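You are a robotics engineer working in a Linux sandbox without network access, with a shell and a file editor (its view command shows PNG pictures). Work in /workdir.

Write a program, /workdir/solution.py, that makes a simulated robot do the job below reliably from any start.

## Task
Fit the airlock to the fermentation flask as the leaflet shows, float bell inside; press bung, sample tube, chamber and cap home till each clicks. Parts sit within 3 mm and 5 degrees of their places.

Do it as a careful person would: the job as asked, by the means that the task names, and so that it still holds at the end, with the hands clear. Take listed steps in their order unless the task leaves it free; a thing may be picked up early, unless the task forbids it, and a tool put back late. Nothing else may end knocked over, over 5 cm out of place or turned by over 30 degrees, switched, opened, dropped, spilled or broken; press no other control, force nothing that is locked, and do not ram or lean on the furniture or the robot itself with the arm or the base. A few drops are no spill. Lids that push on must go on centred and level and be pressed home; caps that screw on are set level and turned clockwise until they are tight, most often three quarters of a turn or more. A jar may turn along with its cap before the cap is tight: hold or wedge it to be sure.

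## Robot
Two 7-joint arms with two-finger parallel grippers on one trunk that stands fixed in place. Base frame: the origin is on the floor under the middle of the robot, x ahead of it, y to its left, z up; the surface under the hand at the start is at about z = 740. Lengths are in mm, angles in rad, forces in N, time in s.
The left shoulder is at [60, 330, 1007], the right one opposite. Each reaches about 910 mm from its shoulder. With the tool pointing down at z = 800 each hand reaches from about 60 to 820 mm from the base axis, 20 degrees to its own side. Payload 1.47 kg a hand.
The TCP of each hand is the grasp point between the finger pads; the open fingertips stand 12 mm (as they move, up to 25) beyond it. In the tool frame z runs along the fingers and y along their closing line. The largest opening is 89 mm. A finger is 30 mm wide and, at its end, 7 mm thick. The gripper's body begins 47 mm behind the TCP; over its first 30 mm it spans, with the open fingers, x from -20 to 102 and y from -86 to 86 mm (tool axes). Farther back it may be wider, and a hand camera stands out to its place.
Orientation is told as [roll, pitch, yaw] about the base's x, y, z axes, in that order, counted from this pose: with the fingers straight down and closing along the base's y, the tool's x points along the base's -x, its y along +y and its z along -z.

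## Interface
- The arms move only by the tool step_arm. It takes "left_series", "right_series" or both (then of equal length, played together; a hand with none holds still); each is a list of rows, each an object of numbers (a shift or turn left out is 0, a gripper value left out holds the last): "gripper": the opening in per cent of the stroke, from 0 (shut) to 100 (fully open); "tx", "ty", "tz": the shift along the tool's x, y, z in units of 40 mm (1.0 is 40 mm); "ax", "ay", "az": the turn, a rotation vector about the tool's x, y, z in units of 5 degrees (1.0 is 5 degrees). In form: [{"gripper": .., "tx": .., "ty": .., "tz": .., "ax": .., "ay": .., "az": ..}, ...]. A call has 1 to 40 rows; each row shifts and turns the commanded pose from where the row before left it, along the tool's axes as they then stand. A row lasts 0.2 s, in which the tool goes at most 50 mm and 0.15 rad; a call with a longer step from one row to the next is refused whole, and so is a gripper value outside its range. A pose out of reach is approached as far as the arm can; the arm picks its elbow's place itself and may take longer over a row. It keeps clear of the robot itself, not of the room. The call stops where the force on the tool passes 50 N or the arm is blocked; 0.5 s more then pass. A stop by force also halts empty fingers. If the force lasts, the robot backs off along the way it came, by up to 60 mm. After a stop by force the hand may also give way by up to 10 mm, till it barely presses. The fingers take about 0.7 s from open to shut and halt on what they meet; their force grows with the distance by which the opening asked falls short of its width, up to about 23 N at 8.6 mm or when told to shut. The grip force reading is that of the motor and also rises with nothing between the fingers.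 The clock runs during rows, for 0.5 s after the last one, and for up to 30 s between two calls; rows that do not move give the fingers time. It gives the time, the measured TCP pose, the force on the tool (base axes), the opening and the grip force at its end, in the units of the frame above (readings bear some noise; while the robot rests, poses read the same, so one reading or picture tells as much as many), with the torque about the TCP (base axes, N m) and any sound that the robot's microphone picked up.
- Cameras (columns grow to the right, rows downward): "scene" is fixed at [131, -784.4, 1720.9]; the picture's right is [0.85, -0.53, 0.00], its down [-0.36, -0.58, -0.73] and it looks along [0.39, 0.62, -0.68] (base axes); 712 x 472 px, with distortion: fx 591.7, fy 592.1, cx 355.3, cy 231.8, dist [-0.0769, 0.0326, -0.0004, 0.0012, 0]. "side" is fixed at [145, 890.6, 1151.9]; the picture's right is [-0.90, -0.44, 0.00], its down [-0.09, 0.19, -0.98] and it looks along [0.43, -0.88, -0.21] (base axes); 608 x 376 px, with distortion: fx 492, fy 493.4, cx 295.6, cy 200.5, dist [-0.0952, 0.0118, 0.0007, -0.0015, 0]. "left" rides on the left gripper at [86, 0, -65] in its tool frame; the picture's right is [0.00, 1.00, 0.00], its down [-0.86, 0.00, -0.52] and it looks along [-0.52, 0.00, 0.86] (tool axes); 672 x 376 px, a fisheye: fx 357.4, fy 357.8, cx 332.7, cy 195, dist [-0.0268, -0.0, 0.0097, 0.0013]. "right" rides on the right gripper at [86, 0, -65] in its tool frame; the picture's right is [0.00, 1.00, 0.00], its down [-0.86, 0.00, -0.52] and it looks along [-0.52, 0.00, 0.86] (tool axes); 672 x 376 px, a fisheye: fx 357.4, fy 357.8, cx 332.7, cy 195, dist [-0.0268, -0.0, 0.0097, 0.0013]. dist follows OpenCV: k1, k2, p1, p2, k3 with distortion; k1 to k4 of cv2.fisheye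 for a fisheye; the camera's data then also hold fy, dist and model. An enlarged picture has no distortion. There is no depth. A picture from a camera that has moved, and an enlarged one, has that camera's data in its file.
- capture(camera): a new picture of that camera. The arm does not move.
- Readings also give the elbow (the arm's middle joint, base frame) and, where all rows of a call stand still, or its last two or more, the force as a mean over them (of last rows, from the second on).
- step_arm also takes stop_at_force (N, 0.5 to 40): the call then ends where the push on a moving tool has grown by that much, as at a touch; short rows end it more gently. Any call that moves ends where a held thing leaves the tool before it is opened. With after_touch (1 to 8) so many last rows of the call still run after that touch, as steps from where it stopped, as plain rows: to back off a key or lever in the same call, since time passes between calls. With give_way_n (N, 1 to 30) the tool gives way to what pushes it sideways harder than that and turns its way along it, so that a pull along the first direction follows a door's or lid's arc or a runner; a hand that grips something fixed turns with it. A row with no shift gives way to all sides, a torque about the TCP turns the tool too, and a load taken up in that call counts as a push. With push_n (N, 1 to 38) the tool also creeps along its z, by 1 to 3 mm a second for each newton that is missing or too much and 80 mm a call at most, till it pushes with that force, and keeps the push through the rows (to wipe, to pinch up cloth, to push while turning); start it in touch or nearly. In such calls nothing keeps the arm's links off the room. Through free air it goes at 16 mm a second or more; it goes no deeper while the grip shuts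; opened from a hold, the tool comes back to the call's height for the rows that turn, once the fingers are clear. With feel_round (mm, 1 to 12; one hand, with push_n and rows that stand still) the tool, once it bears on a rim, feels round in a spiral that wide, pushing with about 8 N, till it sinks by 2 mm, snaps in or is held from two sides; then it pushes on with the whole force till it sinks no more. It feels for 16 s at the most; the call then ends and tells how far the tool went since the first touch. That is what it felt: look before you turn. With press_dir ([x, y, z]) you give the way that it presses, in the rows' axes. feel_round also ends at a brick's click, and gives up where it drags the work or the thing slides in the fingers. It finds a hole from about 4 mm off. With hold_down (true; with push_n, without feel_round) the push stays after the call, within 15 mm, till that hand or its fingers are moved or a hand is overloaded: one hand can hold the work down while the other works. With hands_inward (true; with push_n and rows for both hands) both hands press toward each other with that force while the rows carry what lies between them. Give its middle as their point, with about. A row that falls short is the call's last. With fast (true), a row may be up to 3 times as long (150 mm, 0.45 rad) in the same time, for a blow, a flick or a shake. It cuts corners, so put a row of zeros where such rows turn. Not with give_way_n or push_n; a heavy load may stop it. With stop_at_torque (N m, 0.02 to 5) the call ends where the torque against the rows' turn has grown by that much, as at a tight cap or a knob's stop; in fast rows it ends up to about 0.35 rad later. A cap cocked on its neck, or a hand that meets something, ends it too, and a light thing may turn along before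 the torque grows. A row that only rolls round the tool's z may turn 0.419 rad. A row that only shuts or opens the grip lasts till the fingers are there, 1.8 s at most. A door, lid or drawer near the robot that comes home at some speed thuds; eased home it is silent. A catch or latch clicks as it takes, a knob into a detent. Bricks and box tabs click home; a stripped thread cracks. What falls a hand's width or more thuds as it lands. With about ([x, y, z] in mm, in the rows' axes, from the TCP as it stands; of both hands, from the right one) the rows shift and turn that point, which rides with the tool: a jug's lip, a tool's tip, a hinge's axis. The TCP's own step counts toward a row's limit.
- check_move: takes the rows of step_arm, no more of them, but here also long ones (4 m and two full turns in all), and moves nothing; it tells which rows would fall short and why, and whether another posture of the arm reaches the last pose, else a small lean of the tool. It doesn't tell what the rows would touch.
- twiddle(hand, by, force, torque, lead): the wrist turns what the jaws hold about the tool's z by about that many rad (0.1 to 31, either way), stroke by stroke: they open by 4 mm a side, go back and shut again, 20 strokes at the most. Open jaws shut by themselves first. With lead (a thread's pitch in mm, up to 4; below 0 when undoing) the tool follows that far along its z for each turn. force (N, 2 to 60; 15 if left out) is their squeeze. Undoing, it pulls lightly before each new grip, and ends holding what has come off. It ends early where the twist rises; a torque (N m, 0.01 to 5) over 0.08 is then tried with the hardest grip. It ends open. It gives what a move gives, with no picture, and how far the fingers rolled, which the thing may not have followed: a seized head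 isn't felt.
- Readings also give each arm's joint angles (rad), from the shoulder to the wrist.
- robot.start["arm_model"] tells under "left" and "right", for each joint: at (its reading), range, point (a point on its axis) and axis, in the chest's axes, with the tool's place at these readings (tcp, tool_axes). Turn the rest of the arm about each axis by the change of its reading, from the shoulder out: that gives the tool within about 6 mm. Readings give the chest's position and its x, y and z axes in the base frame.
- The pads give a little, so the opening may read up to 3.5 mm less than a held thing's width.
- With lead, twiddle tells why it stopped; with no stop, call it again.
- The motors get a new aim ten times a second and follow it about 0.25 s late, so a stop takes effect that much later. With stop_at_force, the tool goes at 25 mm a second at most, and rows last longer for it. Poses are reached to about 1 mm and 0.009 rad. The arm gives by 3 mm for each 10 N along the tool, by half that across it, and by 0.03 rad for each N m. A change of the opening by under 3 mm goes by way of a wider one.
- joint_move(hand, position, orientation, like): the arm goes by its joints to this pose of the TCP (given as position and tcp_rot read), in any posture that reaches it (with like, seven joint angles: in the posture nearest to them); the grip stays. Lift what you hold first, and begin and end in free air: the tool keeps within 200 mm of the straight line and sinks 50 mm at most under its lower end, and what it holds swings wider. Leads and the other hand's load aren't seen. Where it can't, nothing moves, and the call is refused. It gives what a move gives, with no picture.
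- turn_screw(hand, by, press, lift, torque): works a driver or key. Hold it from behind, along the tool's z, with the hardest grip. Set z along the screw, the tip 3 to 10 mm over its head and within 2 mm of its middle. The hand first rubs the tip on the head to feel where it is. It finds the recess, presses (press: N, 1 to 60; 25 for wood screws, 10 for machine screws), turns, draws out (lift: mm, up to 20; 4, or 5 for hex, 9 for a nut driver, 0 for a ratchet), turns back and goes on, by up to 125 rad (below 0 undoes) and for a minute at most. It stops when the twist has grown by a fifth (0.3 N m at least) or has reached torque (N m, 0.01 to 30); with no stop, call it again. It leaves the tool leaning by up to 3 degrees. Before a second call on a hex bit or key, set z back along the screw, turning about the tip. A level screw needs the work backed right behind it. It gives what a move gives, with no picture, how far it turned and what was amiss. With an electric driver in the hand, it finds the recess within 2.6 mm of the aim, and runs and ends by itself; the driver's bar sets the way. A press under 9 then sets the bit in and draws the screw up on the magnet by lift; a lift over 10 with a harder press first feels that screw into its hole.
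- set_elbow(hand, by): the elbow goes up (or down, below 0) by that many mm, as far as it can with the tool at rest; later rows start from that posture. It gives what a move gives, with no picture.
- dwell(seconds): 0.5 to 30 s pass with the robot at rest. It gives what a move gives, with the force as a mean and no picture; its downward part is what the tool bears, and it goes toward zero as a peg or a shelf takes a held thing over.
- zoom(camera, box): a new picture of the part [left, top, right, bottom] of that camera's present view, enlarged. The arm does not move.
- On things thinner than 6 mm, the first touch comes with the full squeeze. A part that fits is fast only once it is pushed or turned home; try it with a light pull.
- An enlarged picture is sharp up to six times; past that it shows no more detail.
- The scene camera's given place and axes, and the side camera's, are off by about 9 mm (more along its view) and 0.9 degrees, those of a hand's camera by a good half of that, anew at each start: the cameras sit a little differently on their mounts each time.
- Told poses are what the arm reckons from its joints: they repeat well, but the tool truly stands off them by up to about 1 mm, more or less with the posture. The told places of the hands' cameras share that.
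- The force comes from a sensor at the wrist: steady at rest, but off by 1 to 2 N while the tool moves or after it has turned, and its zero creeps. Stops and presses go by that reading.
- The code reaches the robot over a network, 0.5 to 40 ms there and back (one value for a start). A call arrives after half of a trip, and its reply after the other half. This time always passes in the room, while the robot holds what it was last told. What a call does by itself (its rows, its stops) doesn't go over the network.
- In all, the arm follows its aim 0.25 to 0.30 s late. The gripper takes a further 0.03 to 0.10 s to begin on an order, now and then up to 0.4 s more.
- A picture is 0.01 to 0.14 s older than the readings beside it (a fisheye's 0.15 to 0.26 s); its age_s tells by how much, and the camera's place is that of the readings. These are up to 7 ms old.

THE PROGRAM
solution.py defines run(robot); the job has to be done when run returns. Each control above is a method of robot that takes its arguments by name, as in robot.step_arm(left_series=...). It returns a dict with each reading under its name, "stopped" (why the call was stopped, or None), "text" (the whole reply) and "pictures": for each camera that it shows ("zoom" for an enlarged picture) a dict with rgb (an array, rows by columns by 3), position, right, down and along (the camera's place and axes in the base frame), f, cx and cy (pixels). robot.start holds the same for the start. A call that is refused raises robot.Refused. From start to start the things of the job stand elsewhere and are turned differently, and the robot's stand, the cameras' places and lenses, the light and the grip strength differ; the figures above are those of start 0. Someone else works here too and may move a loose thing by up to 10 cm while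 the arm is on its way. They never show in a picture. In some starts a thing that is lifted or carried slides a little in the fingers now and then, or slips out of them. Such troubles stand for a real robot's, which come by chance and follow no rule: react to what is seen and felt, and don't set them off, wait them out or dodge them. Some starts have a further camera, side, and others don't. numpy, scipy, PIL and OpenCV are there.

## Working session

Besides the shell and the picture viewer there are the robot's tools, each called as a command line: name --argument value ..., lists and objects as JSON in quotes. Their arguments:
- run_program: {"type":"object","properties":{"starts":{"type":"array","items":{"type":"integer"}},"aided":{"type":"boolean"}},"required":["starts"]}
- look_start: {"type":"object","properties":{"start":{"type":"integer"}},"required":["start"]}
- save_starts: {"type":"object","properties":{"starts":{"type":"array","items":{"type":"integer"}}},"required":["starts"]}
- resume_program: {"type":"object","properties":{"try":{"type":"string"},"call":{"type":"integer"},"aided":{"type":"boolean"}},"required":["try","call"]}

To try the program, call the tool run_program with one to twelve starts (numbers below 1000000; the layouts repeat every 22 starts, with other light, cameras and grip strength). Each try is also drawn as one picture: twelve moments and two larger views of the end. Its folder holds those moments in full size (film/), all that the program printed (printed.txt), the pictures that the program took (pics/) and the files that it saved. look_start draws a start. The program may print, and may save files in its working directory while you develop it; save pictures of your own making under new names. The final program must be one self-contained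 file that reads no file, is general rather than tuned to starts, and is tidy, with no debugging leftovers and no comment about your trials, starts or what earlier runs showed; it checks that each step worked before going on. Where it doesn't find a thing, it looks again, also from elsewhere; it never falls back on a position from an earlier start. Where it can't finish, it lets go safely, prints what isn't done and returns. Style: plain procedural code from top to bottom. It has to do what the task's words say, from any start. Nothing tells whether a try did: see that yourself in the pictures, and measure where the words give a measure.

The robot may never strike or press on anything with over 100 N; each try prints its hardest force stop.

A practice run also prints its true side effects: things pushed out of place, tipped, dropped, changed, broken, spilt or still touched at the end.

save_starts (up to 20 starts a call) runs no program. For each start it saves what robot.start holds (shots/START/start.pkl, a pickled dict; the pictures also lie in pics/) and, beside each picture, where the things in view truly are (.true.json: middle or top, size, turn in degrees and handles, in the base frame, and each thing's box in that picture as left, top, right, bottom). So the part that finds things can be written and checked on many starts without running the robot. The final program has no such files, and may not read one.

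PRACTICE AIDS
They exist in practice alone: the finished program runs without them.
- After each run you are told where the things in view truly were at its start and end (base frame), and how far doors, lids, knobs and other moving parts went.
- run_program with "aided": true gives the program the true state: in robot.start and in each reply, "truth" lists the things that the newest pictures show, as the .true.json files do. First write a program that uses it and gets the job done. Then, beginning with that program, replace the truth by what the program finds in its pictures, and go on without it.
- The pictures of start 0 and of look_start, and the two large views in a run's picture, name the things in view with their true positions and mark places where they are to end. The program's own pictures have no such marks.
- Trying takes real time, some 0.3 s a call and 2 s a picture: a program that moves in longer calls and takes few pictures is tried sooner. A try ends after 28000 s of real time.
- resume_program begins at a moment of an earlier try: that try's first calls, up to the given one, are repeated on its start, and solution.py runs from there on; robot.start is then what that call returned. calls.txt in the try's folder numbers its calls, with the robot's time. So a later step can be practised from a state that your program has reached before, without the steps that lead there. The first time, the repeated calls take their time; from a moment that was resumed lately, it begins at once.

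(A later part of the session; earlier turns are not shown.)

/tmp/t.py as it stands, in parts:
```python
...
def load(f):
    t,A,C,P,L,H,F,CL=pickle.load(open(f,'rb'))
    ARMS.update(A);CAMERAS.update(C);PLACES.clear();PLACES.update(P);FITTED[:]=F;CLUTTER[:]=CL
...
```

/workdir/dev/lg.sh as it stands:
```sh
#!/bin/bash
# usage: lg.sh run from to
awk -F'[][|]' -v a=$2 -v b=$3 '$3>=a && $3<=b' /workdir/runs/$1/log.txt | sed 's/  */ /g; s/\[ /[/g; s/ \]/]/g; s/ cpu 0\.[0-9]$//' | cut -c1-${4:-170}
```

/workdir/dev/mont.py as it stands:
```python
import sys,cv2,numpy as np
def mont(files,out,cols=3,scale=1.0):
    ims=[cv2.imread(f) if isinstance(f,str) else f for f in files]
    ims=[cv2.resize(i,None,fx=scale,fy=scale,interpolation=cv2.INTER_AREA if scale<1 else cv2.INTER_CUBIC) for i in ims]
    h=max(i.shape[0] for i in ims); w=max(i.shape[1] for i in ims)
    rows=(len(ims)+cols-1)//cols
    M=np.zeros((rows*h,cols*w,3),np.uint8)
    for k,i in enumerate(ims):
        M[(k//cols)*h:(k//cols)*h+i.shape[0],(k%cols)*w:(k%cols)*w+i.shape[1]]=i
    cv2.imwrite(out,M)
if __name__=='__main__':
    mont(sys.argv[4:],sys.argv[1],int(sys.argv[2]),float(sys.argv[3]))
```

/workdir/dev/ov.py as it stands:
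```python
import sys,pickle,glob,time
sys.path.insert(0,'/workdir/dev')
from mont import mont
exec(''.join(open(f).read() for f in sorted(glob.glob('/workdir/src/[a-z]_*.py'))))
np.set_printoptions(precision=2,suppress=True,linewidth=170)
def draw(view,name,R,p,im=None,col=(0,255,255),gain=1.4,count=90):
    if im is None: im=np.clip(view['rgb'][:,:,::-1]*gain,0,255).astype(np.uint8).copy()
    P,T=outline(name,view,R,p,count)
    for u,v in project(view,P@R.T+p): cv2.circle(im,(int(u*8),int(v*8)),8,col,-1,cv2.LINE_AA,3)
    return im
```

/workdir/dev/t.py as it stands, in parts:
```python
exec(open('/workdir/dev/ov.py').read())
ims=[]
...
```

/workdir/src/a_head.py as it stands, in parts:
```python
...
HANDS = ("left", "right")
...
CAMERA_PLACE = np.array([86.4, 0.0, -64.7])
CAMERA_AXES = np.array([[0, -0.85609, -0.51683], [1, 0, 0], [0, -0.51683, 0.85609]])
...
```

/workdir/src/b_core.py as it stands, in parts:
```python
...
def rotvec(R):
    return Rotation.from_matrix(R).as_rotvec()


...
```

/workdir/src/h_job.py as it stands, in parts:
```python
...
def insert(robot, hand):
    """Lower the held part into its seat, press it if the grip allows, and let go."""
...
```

```bash
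cd /workdir; for s in 0 1 6; do echo "== $s"; grep "bell" runs/021_start$s/log.txt | grep -v "TROUBLE in assemble" | sed 's/  */ /g; s/\[ /[/g; s/ \]/]/g' | cut -c1-150 | awk '/DROP|plan_grasp|TROUBLE|push_cl/ || (/fit/ && !/tilt 0.[0-9] err.*tilt 0 /)' | head -24; done
```

```text
== 0
[386|261] plan_grasp ['bell'] -> right az 53 tilt 0 lean -0 reach 10 open 39 cpu 4.5
[428|285] fit101 bell 1.00 n212 [588.6 -51.4 739.9] d[-1.7 0.1 -35.1] tilt 180.0 err [-0.4 0.6 0.4] tilt 180 cpu 0.1
[428|286] fit102 bell 1.00 n212 [588.8 -51.3 739.9] d[0.1 0. -0.1] tilt 179.9 err [-0.2 0.7 0.4] tilt 180 cpu 0.1
[428|286] plan_grasp ['bell'] -> right az 97 tilt 30 lean 150 reach 52 open 39 cpu 33.5
[468|293] fit105 bell 0.88 n296 [589.4 -52.3 739.9] d[0.6 -0.9 -0.1] tilt 179.2 err [0.3 -0. 0.4] tilt 180 cpu 0.1
[471|295] fit106 bell 0.82 n308 [589.7 -54.6 739.8] d[0.3 -2.6 -0.4] tilt 178.7 err [0.6 -2.2 0.3] tilt 180 cpu 0.1
[473|297] fit107 bell 0.78 n314 [590.8 -53.4 740.9] d[1.3 0.3 0.7] tilt 178.8 err [1.7 -1. 1.4] tilt 180 cpu 0.1
[479|303] fit108 bell 0.75 n187 [590.9 -52.3 790.9] d[-0.4 3.1 0.3] tilt 179.9 err [-0. -0.3 0.4] tilt 180 cpu 0.1
[499|311] fit109 bell 0.76 n341 [529.4 16. 750.9] d[16.9 -31.3 0.4] tilt 89.0 err [-0.4 0.1 0.6] tilt 89 cpu 0.2
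[499|312] fit110 bell 0.75 n340 [529.7 16.3 750.3] d[0.3 0.3 -0.8] tilt 89.0 err [-0.1 0.4 -0.] tilt 89 cpu 0.1
[499|312] plan_grasp ['bell'] -> left az -60 tilt 19 lean 70 reach 27 open 39 cpu 34.5
[547|320] fit113 bell 0.87 n329 [530.3 17.3 750.8] d[0.7 1. -0.3] tilt 88.3 err [0.4 1.3 0.3] tilt 89 cpu 0.1
[550|322] fit114 bell 0.85 n313 [530.2 17.1 750.7] d[-0.5 0.5 -0.8] tilt 88.4 err [0.3 1.1 0.2] tilt 89 cpu 0.1
[552|324] fit115 bell 0.87 n267 [530.8 17. 750.7] d[0. 0.9 -0.7] tilt 88.6 err [0.9 1.1 0.3] tilt 89 cpu 0.1
[558|330] fit116 bell 0.92 n248 [530.3 17.1 800.9] d[-1. 0.9 -0.4] tilt 88.4 err [0.4 0.2 0.5] tilt 89 cpu 0.2
[572|335] fit117 bell 0.91 n242 [614.4 -185.3 739.9] d[-0.5 -1. -35.1] tilt 179.8 err [-1.6 -0.2 0.4] tilt 180 cpu 0.2
[572|336] fit118 bell 0.93 n242 [614.9 -185.5 740.] d[0.5 -0.3 -0.] tilt 179.7 err [-1.1 -0.4 0.5] tilt 180 cpu 0.1
[572|336] plan_grasp ['bell'] -> cpu 0.6
[572|336] TROUBLE in push_clear no hand can get at the bell
[574|337] plan_grasp ['bell'] -> cpu 0.6
[574|337] TROUBLE in push_clear no hand can get at the bell
[574|337] plan_grasp ['bell'] -> cpu 0.6
[574|337] TROUBLE in push_clear no hand can get at the bell
[574|337] plan_grasp ['bell'] -> cpu 0.6
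== 1
[388|250] plan_grasp ['bell'] -> left az -11 tilt 10 lean 10 reach 10 open 39 cpu 4.2
[432|273] FORCED DROP bell [543.6 243.6 887.7] lean 50
[441|278] fit86 bell 0.97 n331 [391.7 271.9 748.4] d[-1.9 -2.2 -2.1] tilt 88.5 err [-2.5 -1.4 -2.] tilt 89 cpu 0.3
[441|279] fit87 bell 0.98 n331 [392. 271.8 748.9] d[-0.8 0.2 -2.6] tilt 88.3 err [-2.2 -1.5 -1.7] tilt 89 cpu 0.1
[441|279] plan_grasp ['bell'] -> right az -30 tilt 28 lean 60 reach 27 open 39 cpu 38.2
[489|287] fit89 bell 0.88 n323 [394. 272.8 751.5] d[1.1 1.2 -0.] tilt 88.4 err [-0.1 -0.4 1.] tilt 89 cpu 0.1
[492|289] fit90 bell 0.92 n301 [393.1 273. 751.5] d[-0.9 0.1 0.1] tilt 88.7 err [-1. -0.2 1.1] tilt 89 cpu 0.1
[494|291] fit91 bell 0.95 n285 [393.6 272.6 751.] d[0.9 -0.6 -0.3] tilt 88.7 err [-0.5 -0.6 0.6] tilt 89 cpu 0.1
[498|295] fit92 bell 0.92 n260 [393.1 272.7 801.6] d[-0.9 0.6 0.3] tilt 88.7 err [0. -0.5 1.2] tilt 89 cpu 0.2
[516|303] fit93 bell 1.00 n94 [429. 120.4 740.] d[-1.3 -0.8 -35.] tilt 180.0 err [-2. 0.4 0.5] tilt 0 cpu 0.1
[516|304] fit94 bell 1.00 n94 [429.1 120.7 740.] d[0.1 0.3 -0.] tilt 180.0 err [-1.9 0.7 0.5] tilt 0 cpu 0.1
[516|304] plan_grasp ['bell'] -> right az 114 tilt 30 lean 150 reach 52 open 39 cpu 47.5
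[556|310] fit96 bell 0.76 n298 [430.9 118.3 739.5] d[1.8 -2.4 -0.5] tilt 179.4 err [-0.2 -1.5 0.] tilt 0 cpu 0.1
[559|312] fit97 bell 0.75 n312 [430.8 118.5 739.3] d[0.3 -0.6 -0.8] tilt 179.3 err [-0.3 -1.2 -0.2] tilt 0 cpu 0.1
[561|314] fit98 bell 0.72 n318 [430.6 118.8 739.8] d[0.5 -1.3 -0.3] tilt 179.3 err [-0.4 -1. 0.3] tilt 0 cpu 0.1
[569|321] fit99 bell 0.65 n186 [430.1 119.1 791.] d[-0. -0.2 0.3] tilt 177.1 err [-0.3 -0.2 0.5] tilt 0 cpu 0.1
[588|329] fit100 bell 0.73 n332 [413.8 130.7 749.9] d[-1.9 -1.4 -0.6] tilt 89.9 err [-1.7 -0.5 -0.2] tilt 89 cpu 0.2
[588|330] fit101 bell 0.72 n332 [413.9 130.6 749.8] d[0.1 -0.1 -0.8] tilt 89.7 err [-1.6 -0.7 -0.3] tilt 89 cpu 0.1
[588|330] plan_grasp ['bell'] -> right az -45 tilt 60 lean -30 reach 22 open 39 cpu 46.2
[626|336] fit103 bell 0.86 n324 [415. 130.5 749.] d[1. -0.1 -1.7] tilt 88.0 err [-0.5 -0.8 -1.6] tilt 89 cpu 0.1
[629|338] fit104 bell 0.86 n322 [414.5 131. 749.9] d[0.5 -0.5 -1.7] tilt 88.2 err [-1. -0.3 -0.6] tilt 89 cpu 0.1
[631|340] fit105 bell 0.84 n324 [414.9 130.7 750.] d[0.7 -0.6 -1.6] tilt 88.3 err [-0.7 -0.6 -0.5] tilt 89 cpu 0.1
[640|348] fit106 bell 0.79 n260 [414.6 131.2 799.9] d[0.5 -0.1 -1.4] tilt 88.3 err [-0. -0.2 -0.6] tilt 89 cpu 0.2
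[658|356] fit107 bell 1.00 n94 [430.6 119.1 740.] d[-0.9 -0.9 -35.] tilt 180.0 err [-1.4 0.1 0.5] tilt 0 cpu 0.1
== 6
[753|455] plan_grasp ['bell'] -> left az 6 tilt 20 lean 20 reach 10 open 39 cpu 8.1
[788|475] FORCED DROP bell [563.1 80.2 923.9] lean 28
[794|480] fit157 bell 0.79 n303 [470.5 346.7 750.1] d[-5.4 21.4 -24.9] tilt 88.6 err [-0.7 -0.6 -0.4] tilt 89 cpu 0.1
[794|481] fit158 bell 0.77 n303 [470.6 346.4 750.5] d[-0.1 0.5 -0.9] tilt 88.5 err [-0.5 -0.9 -0.] tilt 89 cpu 0.1
[794|481] plan_grasp ['bell'] -> left az 99 tilt 30 lean 60 reach 29 open 39 cpu 22.6
[828|487] fit160 bell 0.74 n324 [470.2 350.8 751.5] d[-0.7 5. 0.1] tilt 89.7 err [-0.8 3.5 1.4] tilt 89 cpu 0.1
[831|489] fit161 bell 0.68 n304 [470.8 349.1 750.5] d[0.3 -0.7 -0.2] tilt 90.7 err [-0.2 1.9 0.7] tilt 89 cpu 0.1
[833|491] fit162 bell 0.62 n287 [471.3 346.7 749.3] d[0.4 -2.4 -1.2] tilt 91.6 err [0.2 -0.5 -0.3] tilt 89 cpu 0.1
[840|498] fit163 bell 0.54 n238 [471.4 347.2 799.1] d[1.1 -3.8 -1.2] tilt 92.3 err [-0.1 -1.1 -0.2] tilt 89 cpu 0.1
[860|506] fit164 bell 1.00 n94 [459.4 88.1 740.1] d[-1. -0.8 -34.9] tilt 180.0 err [-0.6 -1.9 0.6] tilt 180 cpu 0.1
[860|507] fit165 bell 1.00 n94 [459.3 88.1 740.1] d[-0.1 -0. 0.1] tilt 180.0 err [-0.7 -1.9 0.6] tilt 180 cpu 0.1
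[860|507] plan_grasp ['bell'] -> right az 109 tilt 30 lean 150 reach 52 open 39 cpu 30.4
[908|514] fit167 bell 0.88 n297 [460.9 88.1 740.1] d[1.7 -0.1 0.1] tilt 179.5 err [0.9 -1.8 0.6] tilt 180 cpu 0.1
[912|516] fit168 bell 0.81 n313 [462.6 88. 740.5] d[1.6 -0. 0.4] tilt 179.4 err [2.5 -1.9 1.] tilt 180 cpu 0.1
[913|518] fit169 bell 0.78 n319 [461.6 87.5 740.8] d[-1.3 0.2 0.7] tilt 179.8 err [1.5 -2.5 1.3] tilt 180 cpu 0.1
[918|522] fit170 bell 0.80 n204 [460.8 88.5 791.] d[-1.7 3.7 0.9] tilt 179.8 err [0.8 -0.5 0.5] tilt 180 cpu 0.1
[936|529] fit171 bell 0.71 n364 [465.8 73.3 750.9] d[16.8 -30.6 0.4] tilt 90.3 err [-0.9 0.5 1.] tilt 90 cpu 0.2
[936|530] fit172 bell 0.73 n358 [465.7 73.6 751.] d[-0.2 0.3 0.5] tilt 90.3 err [-1. 0.7 1.1] tilt 90 cpu 0.1
[936|530] plan_grasp ['bell'] -> right az 120 tilt 50 lean -40 reach 24 open 39 cpu 26.8
[974|536] fit174 bell 0.88 n325 [466.4 72.5 749.5] d[0.8 -1.1 -1.] tilt 89.7 err [-0.3 -0.4 -0.6] tilt 90 cpu 0.1
[977|538] fit175 bell 0.78 n323 [466.7 72.8 748.8] d[0.1 0.6 -1.9] tilt 89.8 err [0. -0.1 -1.3] tilt 90 cpu 0.1
[979|540] fit176 bell 0.79 n345 [467. 72.8 750.7] d[0.1 0.2 0.1] tilt 89.2 err [0.2 -0. 0.5] tilt 90 cpu 0.1
[984|544] fit177 bell 0.73 n281 [467.5 71.8 801.3] d[0.1 -0.4 0.9] tilt 87.4 err [0.8 -1. 0.5] tilt 90 cpu 0.1
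[997|549] fit178 bell 0.78 n330 [406.6 114.2 751.4] d[-2. -1.1 0.9] tilt 90.4 err [-0.3 -0.1 1.5] tilt 89 cpu 0.1
```

```bash
cd /workdir && cat > dev/raw.py <<'EOF'
import sys,pickle,cv2,numpy as np
sys.path.insert(0,'/workdir/dev')
from mont import mont
# raw.py cols scale run:n ...
ims=[]
for a in sys.argv[3:]:
    r,n=a.split(':'); v,name,g,_,_,res,t=pickle.load(open(f'/workdir/runs/{r}/f{int(n):03d}.pkl','rb'))
    im=np.clip(cv2.imdecode(v['rgb'],1)[:,:,::-1]*1.4,0,255).astype(np.uint8).copy()
    cv2.putText(im,f"{a[4:]} t{t and t.get('tilt')}",(5,30),0,1,(255,255,255),2); ims.append(im)
mont(ims,'/workdir/dev/m.png',int(sys.argv[1]),float(sys.argv[2]))
EOF
python3 dev/raw.py 5 0.45 021_start0:102 021_start0:105 021_start0:118 021_start6:165 021_start6:167 021_start1:94 021_start1:96 021_start1:87 021_start1:89 021_start1:101 021_start0:110 021_start6:158 021_start6:160 021_start6:163 021_start0:116
```

```text
(no output)
```

View /workdir/dev/m.png

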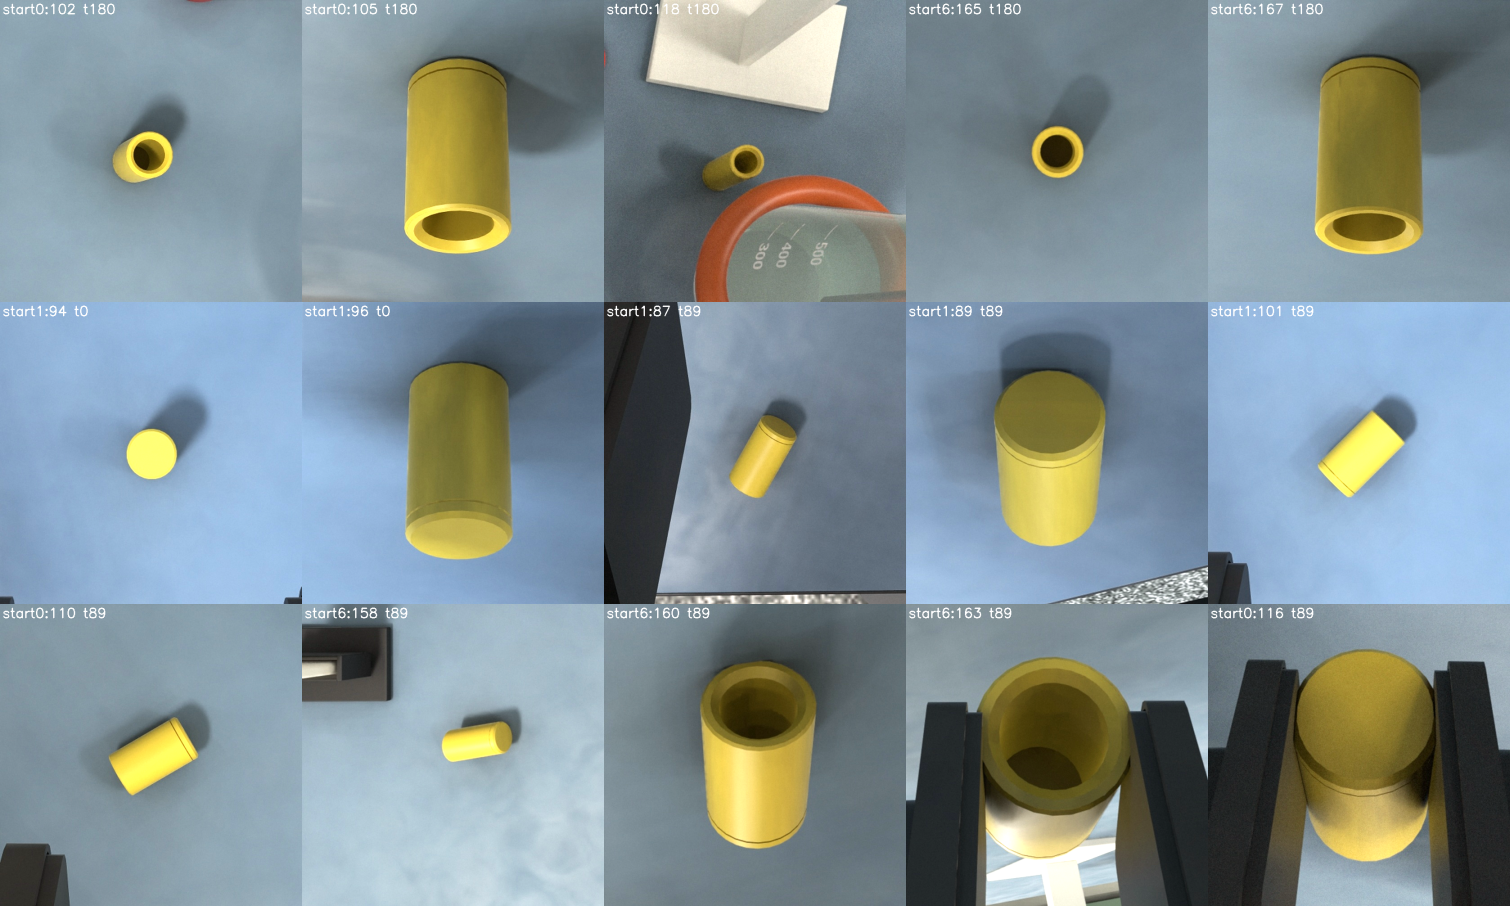

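```bash
cd /workdir && for s in 4 6 7; do echo "== $s"; grep -B3 "TROUBLE in [^a].*does not reach" runs/021_start$s/log.txt | sed 's/  */ /g; s/\[ /[/g; s/ \]/]/g' | cut -c1-260 | head -12; grep -c SHORT runs/021_start$s/log.txt; grep plan_grasp runs/021_start$s/log.txt | tail -2; done; echo; grep -B8 "TROUBLE in [^a].*met something on its way in" runs/021_start7/log.txt | sed 's/  */ /g; s/\[ /[/g; s/ \]/]/g' | cut -c1-150
```

```text
== 4
[375|240] top [665.8 349.2 1035.2] F [0. -0.1 -0.2] 34.0
[376|241] SHORT ['right hand out of reach, approached as far as the arm can: row 1 (row 1: the arm is stretched; short by 9.0 mm and 0.0 rad)']
[376|241] top [665.3 350.9 1031.8] F [0. 0.4 -0.3] 34.0
[376|241] TROUBLE in line_up the arm does not reach its aim
--
[553|339] fit120 stand 0.89 n287 [622.8 -81.4 874.6] d[-1. 3.8 -0.3] tilt 0.0 cpu 0.1
[556|340] SHORT ['right hand out of reach, approached as far as the arm can: row 8 (row 8: the arm would meet the other arm; short by 25.0 mm and 0.105 rad)']
[557|341] SHORT ['right hand out of reach, approached as far as the arm can: row 2 (row 2: the arm would meet the other arm; short by 3.0 mm and 0.0 rad)']
[557|341] TROUBLE in pick_up the arm does not reach its aim
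--
[578|345] fit121 stand 0.84 n287 [621.9 -83.1 874.3] d[-0.9 -1.7 -0.3] tilt 0.0 cpu 0.1
[580|346] SHORT ['right hand out of reach, approached as far as the arm can: row 8 (row 8: the arm would meet the other arm; short by 25.0 mm and 0.105 rad)']
39
[764|390] plan_grasp ['bell'] -> right az -35 tilt 60 lean -120 reach 52 open 39 cpu 18.9
[790|396] plan_grasp ['bell'] -> right az -35 tilt 60 lean -120 reach 52 open 39 cpu 18.8
== 6
15
[1080|590] plan_grasp ['bell'] -> left az 50 tilt 48 lean -40 reach 24 open 39 cpu 24.8
[1145|616] plan_grasp ['bell'] -> right az 104 tilt 30 lean 150 reach 52 open 39 cpu 26.5
== 7
[674|413] fit146 bell 0.87 n318 [327.2 224.5 748.9] d[-0.2 0.1 -0.4] tilt 86.2 err [-0.8 -0.4 -2.2] tilt 89 cpu 0.1
[674|413] plan_grasp ['bell'] -> right az -23 tilt 56 lean -30 reach 21 open 39 cpu 30.2
[708|415] SHORT ['right hand out of reach, approached as far as the arm can: row 16 (row 16: the arm would meet the other arm; short by 11.0 mm and 0.105 rad)']
[708|415] TROUBLE in pick_up the arm does not reach its aim
[710|416] plan_grasp ['bell'] -> right az -23 tilt 56 lean -30 reach 21 open 39 cpu 29.9
[742|418] SHORT ['right hand out of reach, approached as far as the arm can: row 2 (row 2: the arm would meet the other arm; short by 9.0 mm and 0.07 rad)']
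[742|418] TROUBLE in pick_up the arm does not reach its aim
[742|418] plan_grasp ['bell'] -> right az -23 tilt 56 lean -30 reach 21 open 39 cpu 29.7
[773|420] SHORT ['right hand out of reach, approached as far as the arm can: row 2 (row 2: the arm would meet the other arm; short by 8.0 mm and 0.052 rad)']
[773|420] TROUBLE in pick_up the arm does not reach its aim
[773|420] plan_grasp ['bell'] -> right az -23 tilt 56 lean -30 reach 21 open 39 cpu 31.1
[805|422] SHORT ['right hand out of reach, approached as far as the arm can: row 1 (row 1: the arm would meet the other arm; short by 4.0 mm and 0.035 rad)']
11
[946|432] plan_grasp ['bell'] -> right az -23 tilt 56 lean -30 reach 21 open 39 cpu 25.9
[973|434] plan_grasp ['bell'] -> right az -23 tilt 56 lean -30 reach 21 open 39 cpu 26.3

[171|103] fit32 flask 0.71 n107 [723. -78.7 905.1] d[0.2 -0.4 0.] tilt 0.0 err [1. -2.7 0.6] tilt 0 cpu 0.1
[176|104] top [723.4 -78.9 971.4] F [0.3 0.3 -0.3] 50.9
[178|105] top [722.7 -78.1 941.3] F [-0.2 -0.1 -1.1] 50.9
[179|106] top [723.2 -79.3 941.1] F [0.2 -0.2 -0.9] 50.9
[180|107] top [723.3 -79.2 941.2] F [-0.2 -0.2 -0.8] 50.9
[180|107] line_up ['left'] -> cpu 1.3
[182|108] STOP stopped in row 4 (left hand): the force on the tool changed by as much as was as [-0.2 0. 0.3] [0.8 -1. 0.6]
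[182|108] top [722.6 -78.7 939.1] F [-0.2 0. 0.3] 50.9
[182|108] TROUBLE in insert the bung met something on its way in
--
[196|115] fit35 bung 0.88 n205 [720.1 28.1 973.] d[0. 0. 0.] tilt 0.3 err [-1.8 -2.9 -0.] tilt 1 cpu 0.3
[196|116] fit36 flask 0.60 n106 [719.3 -77.2 905.1] d[-0.2 0.1 -0.1] tilt 0.0 err [-2.7 -1.2 0.6] tilt 0 cpu 0.1
[202|117] top [720.1 -77.5 972.8] F [-0.3 0.1 -0.4] 50.9
[204|118] top [719.5 -77.2 940.1] F [0.5 -0.2 -0.8] 50.9
[204|119] top [719.1 -77. 941.3] F [0.3 -0.2 -0.7] 50.9
[204|119] line_up ['left'] -> cpu 1.1
[206|120] STOP stopped in row 4 (left hand): the force on the tool changed by as much as was as [0. 0. 0.5] [0.9 -0.9 0.6]
[206|120] top [719. -76.4 937.7] F [0. 0. 0.5] 50.9
[206|120] TROUBLE in insert the bung met something on its way in
```

```bash
cd /workdir && grep -B7 "TROUBLE in [^a].*\(tube is not in the\|bung is not in the\|way to the tube\)" runs/021_start6/log.txt | sed 's/  */ /g; s/\[ /[/g; s/ \]/]/g' | cut -c1-150; echo; grep -B3 "TROUBLE in [^a].*\(not where\)" runs/021_start7/log.txt runs/021_start4/log.txt -h | sed 's/  */ /g; s/\[ /[/g; s/ \]/]/g' | cut -c1-150
```

```text
[164|86] fit24 bung 0.91 n277 [500.4 135. 740.] d[0.5 0.5 0.6] tilt 179.8 err [0.3 0. 0.] tilt 180 cpu 0.3
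[167|87] tcp [473.9 152.3 778.6] miss [-0. -1. -0.2] F [-0.2 0.4 0.] q [1.1 1. 0.2 1.2 -1.2 1.5 2.3]
[167|88] fit25 bung 0.89 n256 [500.3 133.5 739.8] d[-0.3 -1.3 0.3] tilt 179.8 err [0.3 -1.4 -0.2] tilt 180 cpu 0.3
[169|89] tcp [492.2 139.9 766.8] miss [0.6 0.3 0.5] F [0.3 -0.2 0.] q [1. 1.1 0.2 1.3 -1.2 1.4 2.3]
[169|90] fit26 bung 0.91 n215 [500.5 134.9 741.] d[0. 1.5 1.5] tilt 179.7 err [0.4 -0.1 1.] tilt 180 cpu 0.2
[170|91] tcp [491.6 141.2 765.7] miss [-0.2 0.3 -0.7] F [-0.2 -0.2 -0.2] q [1. 1.1 0.2 1.2 -1.2 1.4 2.3]
[177|96] top [499.6 135.2 789.3] F [0.4 -0.1 -0.8] 40.7
[178|98] TROUBLE in pick_up the bung is not in the fingers
--
[366|201] fit58 tube 0.75 n676 [562.4 -261.3 747.2] d[1.2 -0.5 0.5] tilt 88.3 err [1.3 0.1 0.1] tilt 88 cpu 0.2
[369|202] tcp [543.6 -225.1 785.6] miss [-0.3 -0.8 0.1] F [0.2 -0.1 0.] q [0.3 0.5 0.3 2.1 -1.2 1.2 2.5]
[369|203] fit59 tube 0.87 n430 [561.9 -260.4 747.7] d[-0.4 0.9 0.5] tilt 88.6 err [-0.4 0.4 0.9] tilt 88 cpu 0.2
[371|204] tcp [552.6 -241.8 769.2] miss [0.6 -0.4 -0.5] F [-0.5 -0.3 0.5] q [0.3 0.6 0.2 2.1 -1.3 1.1 2.6]
[371|205] fit60 tube 0.95 n292 [562.6 -261.2 747.1] d[0.6 -0.6 0.4] tilt 89.0 err [0.4 -0.4 0.8] tilt 88 cpu 0.1
[372|206] tcp [553.1 -241.6 770.8] miss [0.3 0.6 1.1] F [0.2 0. -0.2] q [0.3 0.6 0.2 2.1 -1.3 1.1 2.5]
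[379|212] top [562.6 -261.3 796.] F [0.2 0. -0.3] 0.0
[380|214] TROUBLE in pick_up the tube is not in the fingers
--
[393|223] fit64 flask 0.94 n156 [700.7 39.4 905.1] d[0.3 0.4 0.] tilt 0.0 err [-0.3 -0.6 0.6] tilt 0 cpu 0.1
[393|224] fit65 stand 0.81 n212 [618.9 -244.2 874.7] d[0. -0. 0.1] tilt 0.0 err [-1.1 -0.2 0.2] tilt 0 cpu 0.1
[401|227] fit66 tube 0.82 n585 [567. -281.4 740.9] d[5.3 -12.9 -5.5] tilt 82.6 err [5.7 -12.8 -13.4] tilt 88 cpu 0.2
[404|228] tcp [553. -251.8 784.7] miss [-0.8 1.4 0.6] F [0.1 0. -0.1] q [0.5 0.4 -0.1 2.1 -0.9 0.8 -0.9]
[404|229] fit67 tube 0.79 n547 [569.3 -284.9 741.8] d[2.3 -3.5 0.9] tilt 79.6 err [8.5 -16.7 -16.2] tilt 88 cpu 0.1
[406|230] STOP stopped in row 6 (right hand): the force on the tool changed by as much as was a [-0.3 0.1 1.1] [-1.2 0.9 1.3]
[406|230] tcp [558.1 -261. 774.1] miss [-4. 8.3 9.8] F [-1.2 0.9 1.3] q [0.5 0.5 -0.2 2.1 -1. 0.8 -0.9]
[406|230] TROUBLE in pick_up the hand met something on its way to the tube
--
[428|243] fit73 tube 0.78 n678 [562.2 -269.5 746.5] d[1.7 -0.8 -0.] tilt 88.3 err [0.8 -0.3 -0.7] tilt 88 cpu 0.2
[431|244] tcp [544.1 -231. 785.8] miss [-0.4 0.6 0.2] F [0.3 -0.4 0.] q [0.2 0.5 0.3 2.1 -1.2 1.2 2.5]
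[431|245] fit74 tube 0.86 n444 [562.2 -269.9 747.3] d[0.2 -0.8 -0.1] tilt 88.5 err [0.8 -0.7 0.4] tilt 88 cpu 0.1
[433|246] tcp [553.4 -250.9 770.1] miss [0.3 -0.5 0.4] F [-0.1 0.2 0.] q [0.2 0.6 0.3 2.1 -1.3 1.2 2.6]
[433|247] fit75 tube 0.91 n287 [561.6 -269.9 746.6] d[-0.7 0.2 -0.2] tilt 88.7 err [0. -0.7 -0.1] tilt 88 cpu 0.1
[434|248] tcp [552.6 -250.2 769.7] miss [0.2 0.1 0.] F [0.1 -0.1 -0.2] q [0.2 0.6 0.3 2.1 -1.3 1.1 2.6]
[438|250] top [561.6 -268.7 796.8] F [0.1 0.1 0.1] 0.0
[439|252] TROUBLE in pick_up the tube is not in the fingers

[500|311] tcp [431.9 -270.4 770.] miss [-0.1 -0.3 -0.7] F [0.5 -0.1 0.] q [-1.6 -1. 2.5 1.6 -0.3 0.3 -1.9]
[500|312] fit111 chamber 0.33 n460 [417.3 -268.8 757.6] d[-2. -2.2 -0.3] tilt 89.7 err [-11.6 1.4 -0.7] tilt 90 cpu 0.1
[500|313] fit112 chamber 0.42 n460 [433.1 -270.7 757.5] d[13.8 -4.1 -0.4] tilt 90.1 err [4.4 0.1 -0.5] tilt 90 cpu 0.2
[500|313] TROUBLE in pick_up the chamber is not where it was
--
[554|337] fit122 chamber 0.96 n416 [747. 19.5 1060.1] d[-0.5 0.7 -0.1] tilt 0.6 err [-1.9 -0.1 -5.9] tilt 1 cpu 0.2
[554|338] fit123 bung 0.39 n184 [719.1 -73.8 920.9] d[-1.8 3.1 -0.1] tilt 0.5 err [-2.8 3.1 -0.1] tilt 0 cpu 0.3
[554|339] fit124 bung 0.43 n185 [719.4 -74. 921.] d[-1.6 2.8 -0.] tilt 0.5 err [-2.6 2.9 -0.] tilt 0 cpu 0.3
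[554|339] TROUBLE in line_up the bung is not where it was
--
[570|351] fit129 chamber 0.93 n416 [740.6 3.5 1060.9] d[0. 0. -0.] tilt 0.2 err [-1.4 -0.7 -6.1] tilt 1 cpu 0.2
[570|352] fit130 bung 0.35 n120 [720.4 -72.5 920.9] d[1.1 1.6 -0.1] tilt 0.5 err [-1.5 4.4 -0.1] tilt 0 cpu 0.2
[570|353] fit131 bung 0.40 n135 [718.7 -73. 920.9] d[-0.6 1. -0.] tilt 0.4 err [-3.2 3.9 -0.1] tilt 0 cpu 0.2
[570|353] TROUBLE in line_up the bung is not where it was
--
[302|198] fit62 stand 0.97 n289 [622.6 -80.4 875.2] d[0.1 4.7 -0.1] tilt 0.0 cpu 0.1
[310|201] fit63 chamber 0.35 n659 [512.8 -416.1 757.] d[7.1 6.9 -2.1] tilt 89.8 err [1.1 -4.6 -1.2] tilt 90 cpu 0.2
[310|202] fit64 chamber 0.42 n660 [512.7 -416.4 756.7] d[7. 6.7 -2.4] tilt 89.9 err [1.3 -4.2 -1.4] tilt 90 cpu 0.2
[310|202] TROUBLE in pick_up the chamber is not where it was
--
[515|328] MOVED bell (326, [476.0, 219.0, 757.0]) -> [396.0, 172.0, 757.0] 0
[515|328] fit116 bell 0.01 n325 [473.9 217.1 775.] d[-1.6 -0.2 -0.] tilt 0.3 err [77.9 45. 0.5] tilt 0 cpu 0.1
[515|329] fit117 bell 0.04 n292 [458. 200.3 775.1] d[-17.5 -17. 0.] tilt 0.3 err [62. 28.2 0.6] tilt 0 cpu 0.1
[515|329] TROUBLE in pick_up the bell is not where it was
```

```bash
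cd /workdir && python3 dev/mont.py dev/m.png 4 0.55 runs/021_start7/f036_flask.jpg runs/021_start7/f035_bung.jpg runs/021_start7/f112_chamber.jpg runs/021_start7/f124_bung.jpg runs/021_start4/f064_chamber.jpg runs/021_start6/f066_tube.jpg runs/021_start6/f075_tube.jpg runs/021_start7/f122_chamber.jpg; grep -h "MOVED" runs/02[01]_*/log.txt | awk '{print}' | head -0; dev/lg.sh 021_start4 320 329 150; grep -h "SHORT" runs/021_start6/log.txt | sed 's/.*(row//' | cut -c1-90 | sort | uniq -c | sort -rn | head -5
```

```text
[508|322] fit113 flask 0.85 n163 [673. 364.4 904.3] d[1.2 1. -0.] tilt 0.0 err [-1. -1.6 -0.2] tilt 0
[508|323] fit114 stand 0.95 n284 [623.7 -85.2 874.9] d[0.7 -1.2 0.] tilt 0.0 err [0.7 -3.2 0.4] tilt 0
[512|326] fit115 bell 0.88 n314 [475.6 217.3 775.1] d[0.5 1.9 0.] tilt 0.3 err [-0.5 -1.8 0.6] tilt 0
[515|327] tcp [475.7 217.4 814.9] miss [0. -0.1 -0.3] F [0. -0.1 -0.2] q [1.5 0.4 -1.3 2.3 0.6 0.8 -0.]
[515|328] MOVED bell (326, [476.0, 219.0, 757.0]) -> [396.0, 172.0, 757.0] 0
[515|328] fit116 bell 0.01 n325 [473.9 217.1 775.] d[-1.6 -0.2 -0.] tilt 0.3 err [77.9 45. 0.5] tilt 0
[515|329] fit117 bell 0.04 n292 [458. 200.3 775.1] d[-17.5 -17. 0.] tilt 0.3 err [62. 28.2 0.6] tilt 0
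[515|329] TROUBLE in pick_up the bell is not where it was
      4  1: joint 1 at its end (1 is at the shoulder); short by 7.0 mm and 0.0 rad)']
      3  1: joint 1 at its end (1 is at the shoulder); short by 6.0 mm and 0.0 rad)']
      2  2: joint 1 at its end (1 is at the shoulder); short by 14.0 mm and 0.0 rad)']
      2  1: joint 1 at its end (1 is at the shoulder); short by 4.0 mm and 0.035 rad)']
      1  3: joint 1 at its end (1 is at the shoulder); short by 10.0 mm and 0.0 rad)']
```

View /workdir/dev/m.png

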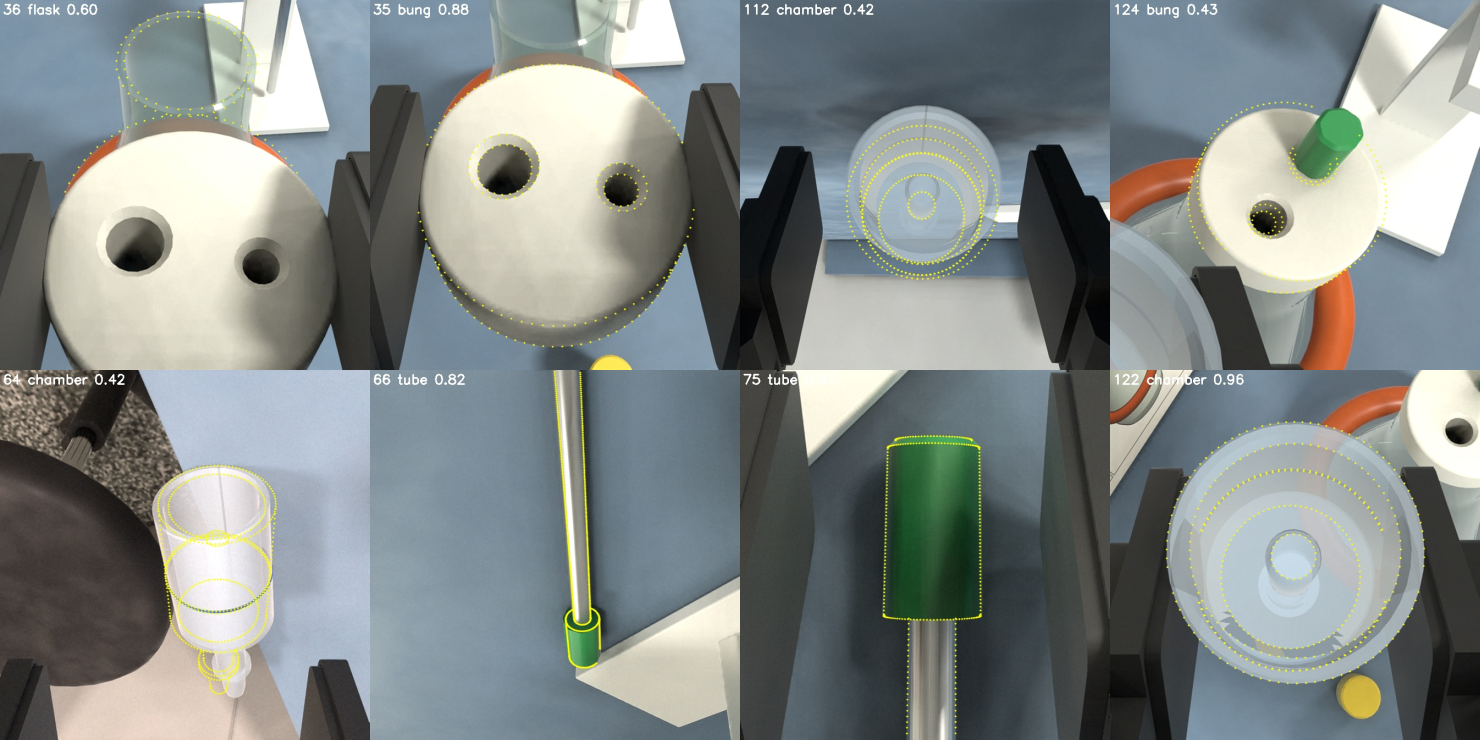

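```bash
cd /workdir && cat > /tmp/c.py <<'EOF'
exec(open('/workdir/dev/ov.py').read())
for d in sorted(glob.glob('runs/02[01]_*')+glob.glob('runs/015_*')):
    f=sorted(glob.glob(d+'/state*.pkl'))[0]
    t,arms,cams,*_=pickle.load(open(f,'rb'))
    print(d[5:],*[f"{h[0]} {(cams[h]['eye']-CAMERA_PLACE)@CAMERA_AXES} {np.degrees(rotvec(CAMERA_AXES.T@cams[h]['axes']))}" for h in HANDS])
EOF
python3 /tmp/c.py; grep "fit" runs/021_start7/log.txt | sed -n '8,30p;100,125p' | sed 's/  */ /g; s/\[ /[/g; s/ \]/]/g; s/d\[[^]]*\]//; s/cpu.*//' | cut -c1-120; grep plan_grasp runs/021_start7/log.txt | head -8
```

```text
015_start10 l [ 2.78 -0.12 -5.62] [-0.39 -0.2  -0.44] r [1.26 0.91 9.77] [0.1  0.15 0.08]
015_start11 l [ 0.4  -0.6   2.45] [-0.1   0.33  0.35] r [10.31 -3.71  3.75] [-0.01 -0.39 -0.31]
015_start12 l [-3.93  3.28 -0.7 ] [ 0.13  0.   -0.22] r [ 2.46  2.75 10.42] [ 0.03  0.27 -0.15]
015_start13 l [-1.54 -0.81 -1.14] [-0.14  0.02  0.36] r [ 1.59 -3.78  1.48] [0.26 0.04 0.22]
015_start14 l [-1.07  4.04  3.24] [-0.13  0.65  0.36] r [-2.79  3.   -4.86] [-0.06 -0.27  0.32]
015_start3 l [  1.27  -8.05 -12.41] [0.03 0.08 0.01] r [ 0.66  0.59 -4.7 ] [-0.08 -0.25 -0.41]
015_start4 l [ 2.04 -3.8  -5.64] [-0.08 -0.11 -0.51] r [ 3.28  2.5  -9.7 ] [ 0.16 -0.15 -0.2 ]
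015_start5 l [ 5.01  6.12 -6.45] [ 0.39 -0.48  0.15] r [-1.    0.68 -5.91] [-0.25  0.08  0.21]
015_start6 l [-6.54 -2.54  7.45] [0.06 0.3  0.33] r [ 4.47 -0.28  5.85] [-0.13 -0.54 -0.09]
015_start7 l [-2.07  6.54  0.09] [0.26 0.39 0.24] r [-2.24 -3.12  8.35] [-0.55 -0.21  0.4 ]
015_start8 l [-3.32 -1.07 -0.93] [ 0.02 -0.12  0.34] r [-0.99  1.82  8.49] [-0.13 -0.04 -0.51]
015_start9 l [-2.34 -2.61 -6.59] [ 0.25  0.45 -0.1 ] r [ 2.22  2.1  -0.18] [-0.29 -0.24 -0.33]
020_start0 l [ 2.35 -3.79  4.02] [ 0.22 -0.21 -0.44] r [-1.42  4.62 -3.79] [ 0.05 -0.39  0.03]
020_start1 l [3.89 2.73 7.88] [0.   0.31 0.33] r [ 0.2   0.27 -0.51] [ 0.16  0.16 -0.18]
020_start2 l [-5.21 -2.65 -1.09] [ 0.11 -0.13 -0.2 ] r [-0.79  4.26  4.21] [-0.41  0.18  0.19]
020_start4 l [ 2.   -3.79 -5.63] [-0.07 -0.1  -0.52] r [ 3.24  2.54 -9.69] [ 0.18 -0.13 -0.21]
020_start6 l [-6.59 -2.53  7.45] [0.07 0.32 0.32] r [ 4.51 -0.29  5.84] [-0.14 -0.55 -0.08]
020_start7 l [-2.07  6.53  0.09] [0.26 0.39 0.23] r [-2.2  -3.12  8.42] [-0.55 -0.23  0.41]
021_start0 l [ 2.33 -3.79  4.01] [ 0.22 -0.2  -0.44] r [-1.31  4.62 -3.82] [ 0.05 -0.43  0.05]
021_start1 l [3.88 2.75 7.87] [0.01 0.32 0.33] r [ 0.17  0.26 -0.5 ] [ 0.16  0.17 -0.18]
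021_start2 l [-5.2  -2.65 -1.14] [ 0.11 -0.13 -0.2 ] r [-0.75  4.29  4.17] [-0.39  0.18  0.21]
021_start4 l [ 2.08 -3.82 -5.66] [-0.09 -0.12 -0.51] r [ 3.26  2.5  -9.69] [ 0.16 -0.14 -0.21]
021_start6 l [-6.5  -2.55  7.44] [0.06 0.29 0.34] r [ 4.48 -0.27  5.82] [-0.13 -0.54 -0.09]
021_start7 l [-2.04  6.54  0.05] [0.26 0.38 0.24] r [-2.23 -3.12  8.41] [-0.55 -0.22  0.4 ]
[45|32] fit8 flask 0.77 n230 [718.7 -76.2 905.1]  tilt 0.0 err [-3.3 -0.2 0.6] tilt 0 
[45|33] fit9 stand 0.85 n259 [663.8 -222. 874.6]  tilt 0.0 
[49|36] fit10 bung 0.95 n197 [720.6 218.5 772.9]  tilt 0.2 err [-1.3 -1.4 0.9] tilt 0 
[52|38] fit11 bung 0.89 n216 [721. 218.4 772.]  tilt 0.3 err [-1. -1.5 0.] tilt 0 
[54|40] fit12 bung 0.88 n221 [720.9 217.9 773.3]  tilt 0.2 err [-1.1 -2.1 1.3] tilt 0 
[61|46] fit13 bung 0.84 n212 [721.7 217.7 824.4]  tilt 0.5 err [-1.2 -1.3 1.4] tilt 0 
[75|53] fit14 bung 0.90 n302 [629. 283.9 739.]  tilt 179.9 err [-4. 0.9 -1.] tilt 180 
[75|54] fit15 bung 0.92 n302 [629. 284. 739.1]  tilt 179.9 err [-4. 0.9 -0.9] tilt 180 
[93|57] fit16 flask 0.58 n230 [717.5 -71.3 905.1]  tilt 0.0 err [-4.5 4.7 0.6] tilt 0 
[99|60] fit17 bung 0.83 n279 [631.7 283.8 741.1]  tilt 179.3 err [-1.3 0.6 1.1] tilt 180 
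[103|62] fit18 bung 0.88 n263 [631.2 284.3 740.1]  tilt 179.4 err [-1.8 1.1 0.1] tilt 180 
[104|64] fit19 bung 0.92 n242 [631.8 283.9 740.9]  tilt 179.5 err [-1.2 0.7 0.9] tilt 180 
[112|70] fit20 bung 0.90 n231 [631.4 285.5 790.6]  tilt 179.4 err [-1.6 0.3 0.6] tilt 180 
[132|78] fit21 bung 0.69 n299 [608. 195.7 767.4]  tilt 89.0 err [-2.1 1.7 1.1] tilt 90 
[132|79] fit22 bung 0.70 n299 [607.9 195.7 767.4]  tilt 89.0 err [-2.1 1.7 1.1] tilt 90 
[142|82] fit23 flask 0.64 n230 [717.3 -73.7 905.1]  tilt 0.0 err [-4.7 2.3 0.6] tilt 0 
[142|83] fit24 stand 0.87 n259 [663.2 -219.5 874.6]  tilt 0.0 
[149|86] fit25 bung 0.82 n257 [609.2 193. 766.]  tilt 90.3 err [-0.9 -1. 0.] tilt 90 
[152|88] fit26 bung 0.94 n227 [609.7 192.7 766.3]  tilt 90.4 err [-0.4 -1.3 0.4] tilt 90 
[154|90] fit27 bung 0.91 n219 [608.5 192.1 766.3]  tilt 90.3 err [-1.6 -1.9 0.4] tilt 90 
[161|95] fit28 bung 0.90 n203 [608. 191.7 817.2]  tilt 90.4 err [-1. -1.3 0.3] tilt 90 
[170|99] fit29 bung 0.89 n205 [626.3 -126.5 972.7]  tilt 0.1 err [-1.7 -2.5 2.7] tilt 0 
[170|100] fit30 flask 0.69 n108 [722.8 -78.3 905.1]  tilt 0.0 err [0.8 -2.3 0.6] tilt 0 
[455|289] fit100 chamber 0.25 n708 [587.3 454.3 757.1]  tilt 90.7 err [119.8 687.6 -0.3] tilt 90 
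[466|294] fit101 chamber 0.04 n687 [794.5 383.6 770.7]  tilt 74.4 err [339.9 711.4 -1.3] tilt 90 
[466|295] fit102 chamber 0.10 n647 [716.4 59.6 770.6]  tilt 74.5 err [246. 294.3 -1.4] tilt 90 
[466|296] fit103 chamber 0.25 n792 [287.1 -56.2 757.5]  tilt 89.9 err [-212.1 275.7 -0.6] tilt 90 
[472|299] fit104 chamber 0.29 n626 [559.6 412.4 770.5]  tilt 75.2 err [105. 740.3 -0.8] tilt 90 
[472|300] fit105 chamber 0.73 n777 [428. -267.3 756.7]  tilt 90.2 err [-0.9 2.8 -1.1] tilt 90 
[472|301] fit106 chamber 0.73 n777 [428. -267.2 756.7]  tilt 90.2 err [-0.9 2.9 -1.1] tilt 90 
[486|304] fit107 stand 0.79 n238 [665.4 -220.2 874.5]  tilt 0.0 err [-2.6 1.8 -0.] tilt 0 
[495|307] fit108 chamber 0.82 n548 [428.6 -268.2 754.8]  tilt 90.0 err [-0.4 1.8 -3.2] tilt 90 
[498|309] fit109 chamber 0.31 n512 [423.2 -267.3 757.3]  tilt 89.9 err [-5.9 2.3 -0.8] tilt 90 
[498|310] fit110 chamber 0.56 n512 [425.4 -268.1 756.]  tilt 89.5 err [-3.6 1.9 -2.4] tilt 90 
[500|312] fit111 chamber 0.33 n460 [417.3 -268.8 757.6]  tilt 89.7 err [-11.6 1.4 -0.7] tilt 90 
[500|313] fit112 chamber 0.42 n460 [433.1 -270.7 757.5]  tilt 90.1 err [4.4 0.1 -0.5] tilt 90 
[512|317] fit113 chamber 0.67 n780 [428.1 -267.6 755.6]  tilt 90.2 err [-0.8 2.4 -2.3] tilt 90 
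[512|318] fit114 chamber 0.64 n780 [428.1 -267.6 755.7]  tilt 90.2 err [-0.8 2.4 -2.2] tilt 90 
[512|319] fit115 chamber 0.13 n656 [278.5 -178.8 757.4]  tilt 90.0 err [-213.3 54.8 -0.6] tilt 90 
[512|320] fit116 chamber 0.16 n576 [280.1 252.2 770.6]  tilt 74.8 err [-204. 586.1 -1.1] tilt 90 
[526|323] fit117 stand 0.88 n238 [666.5 -219.8 874.2]  tilt 0.0 err [-1.5 2.2 -0.3] tilt 0 
[535|326] fit118 chamber 0.81 n550 [428.3 -268.7 754.2]  tilt 90.0 err [-0.6 1.1 -3.8] tilt 90 
[538|328] fit119 chamber 0.89 n512 [427.6 -270. 754.3]  tilt 90.1 err [-1.4 -0.2 -3.7] tilt 90 
[540|330] fit120 chamber 0.95 n460 [428.6 -268.8 753.9]  tilt 90.0 err [-0.3 1.1 -4.1] tilt 90 
[544|334] fit121 chamber 0.94 n432 [427.4 -268.6 804.1]  tilt 90.1 err [-1.6 0.3 -3.8] tilt 90 
[554|337] fit122 chamber 0.96 n416 [747. 19.5 1060.1]  tilt 0.6 err [-1.9 -0.1 -5.9] tilt 1 
[554|338] fit123 bung 0.39 n184 [719.1 -73.8 920.9]  tilt 0.5 err [-2.8 3.1 -0.1] tilt 0 
[554|339] fit124 bung 0.43 n185 [719.4 -74. 921.]  tilt 0.5 err [-2.6 2.9 -0.] tilt 0 
[562|344] fit125 flask 0.47 n109 [718.7 -74.1 905.]  tilt 0.0 err [-3.3 2.9 0.5] tilt 0 
[31|27] plan_grasp ['bung'] -> left az 12 tilt 20 lean 20 reach 15 open 70 cpu 3.3
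[75|54] plan_grasp ['bung'] -> left az 81 tilt 60 lean -120 reach 49 open 70 cpu 13.4
[132|79] plan_grasp ['bung'] -> left az 90 tilt 19 lean 70 reach 15 open 70 cpu 6.1
[239|141] plan_grasp ['tube'] -> right az -46 tilt 20 lean 20 reach 19 open 30 cpu 2.0
[286|168] plan_grasp ['tube'] -> right az -17 tilt 12 lean 100 reach 25 open 30 cpu 3.0
[326|194] plan_grasp ['tube'] -> right az 75 tilt 29 lean 60 reach 35 open 30 cpu 3.5
[392|235] plan_grasp ['chamber'] -> right az -1 tilt 20 lean 20 reach 44 open 53 cpu 4.5
[472|301] plan_grasp ['chamber'] -> left az 165 tilt 40 lean 50 reach 40 open 53 cpu 8.0
```

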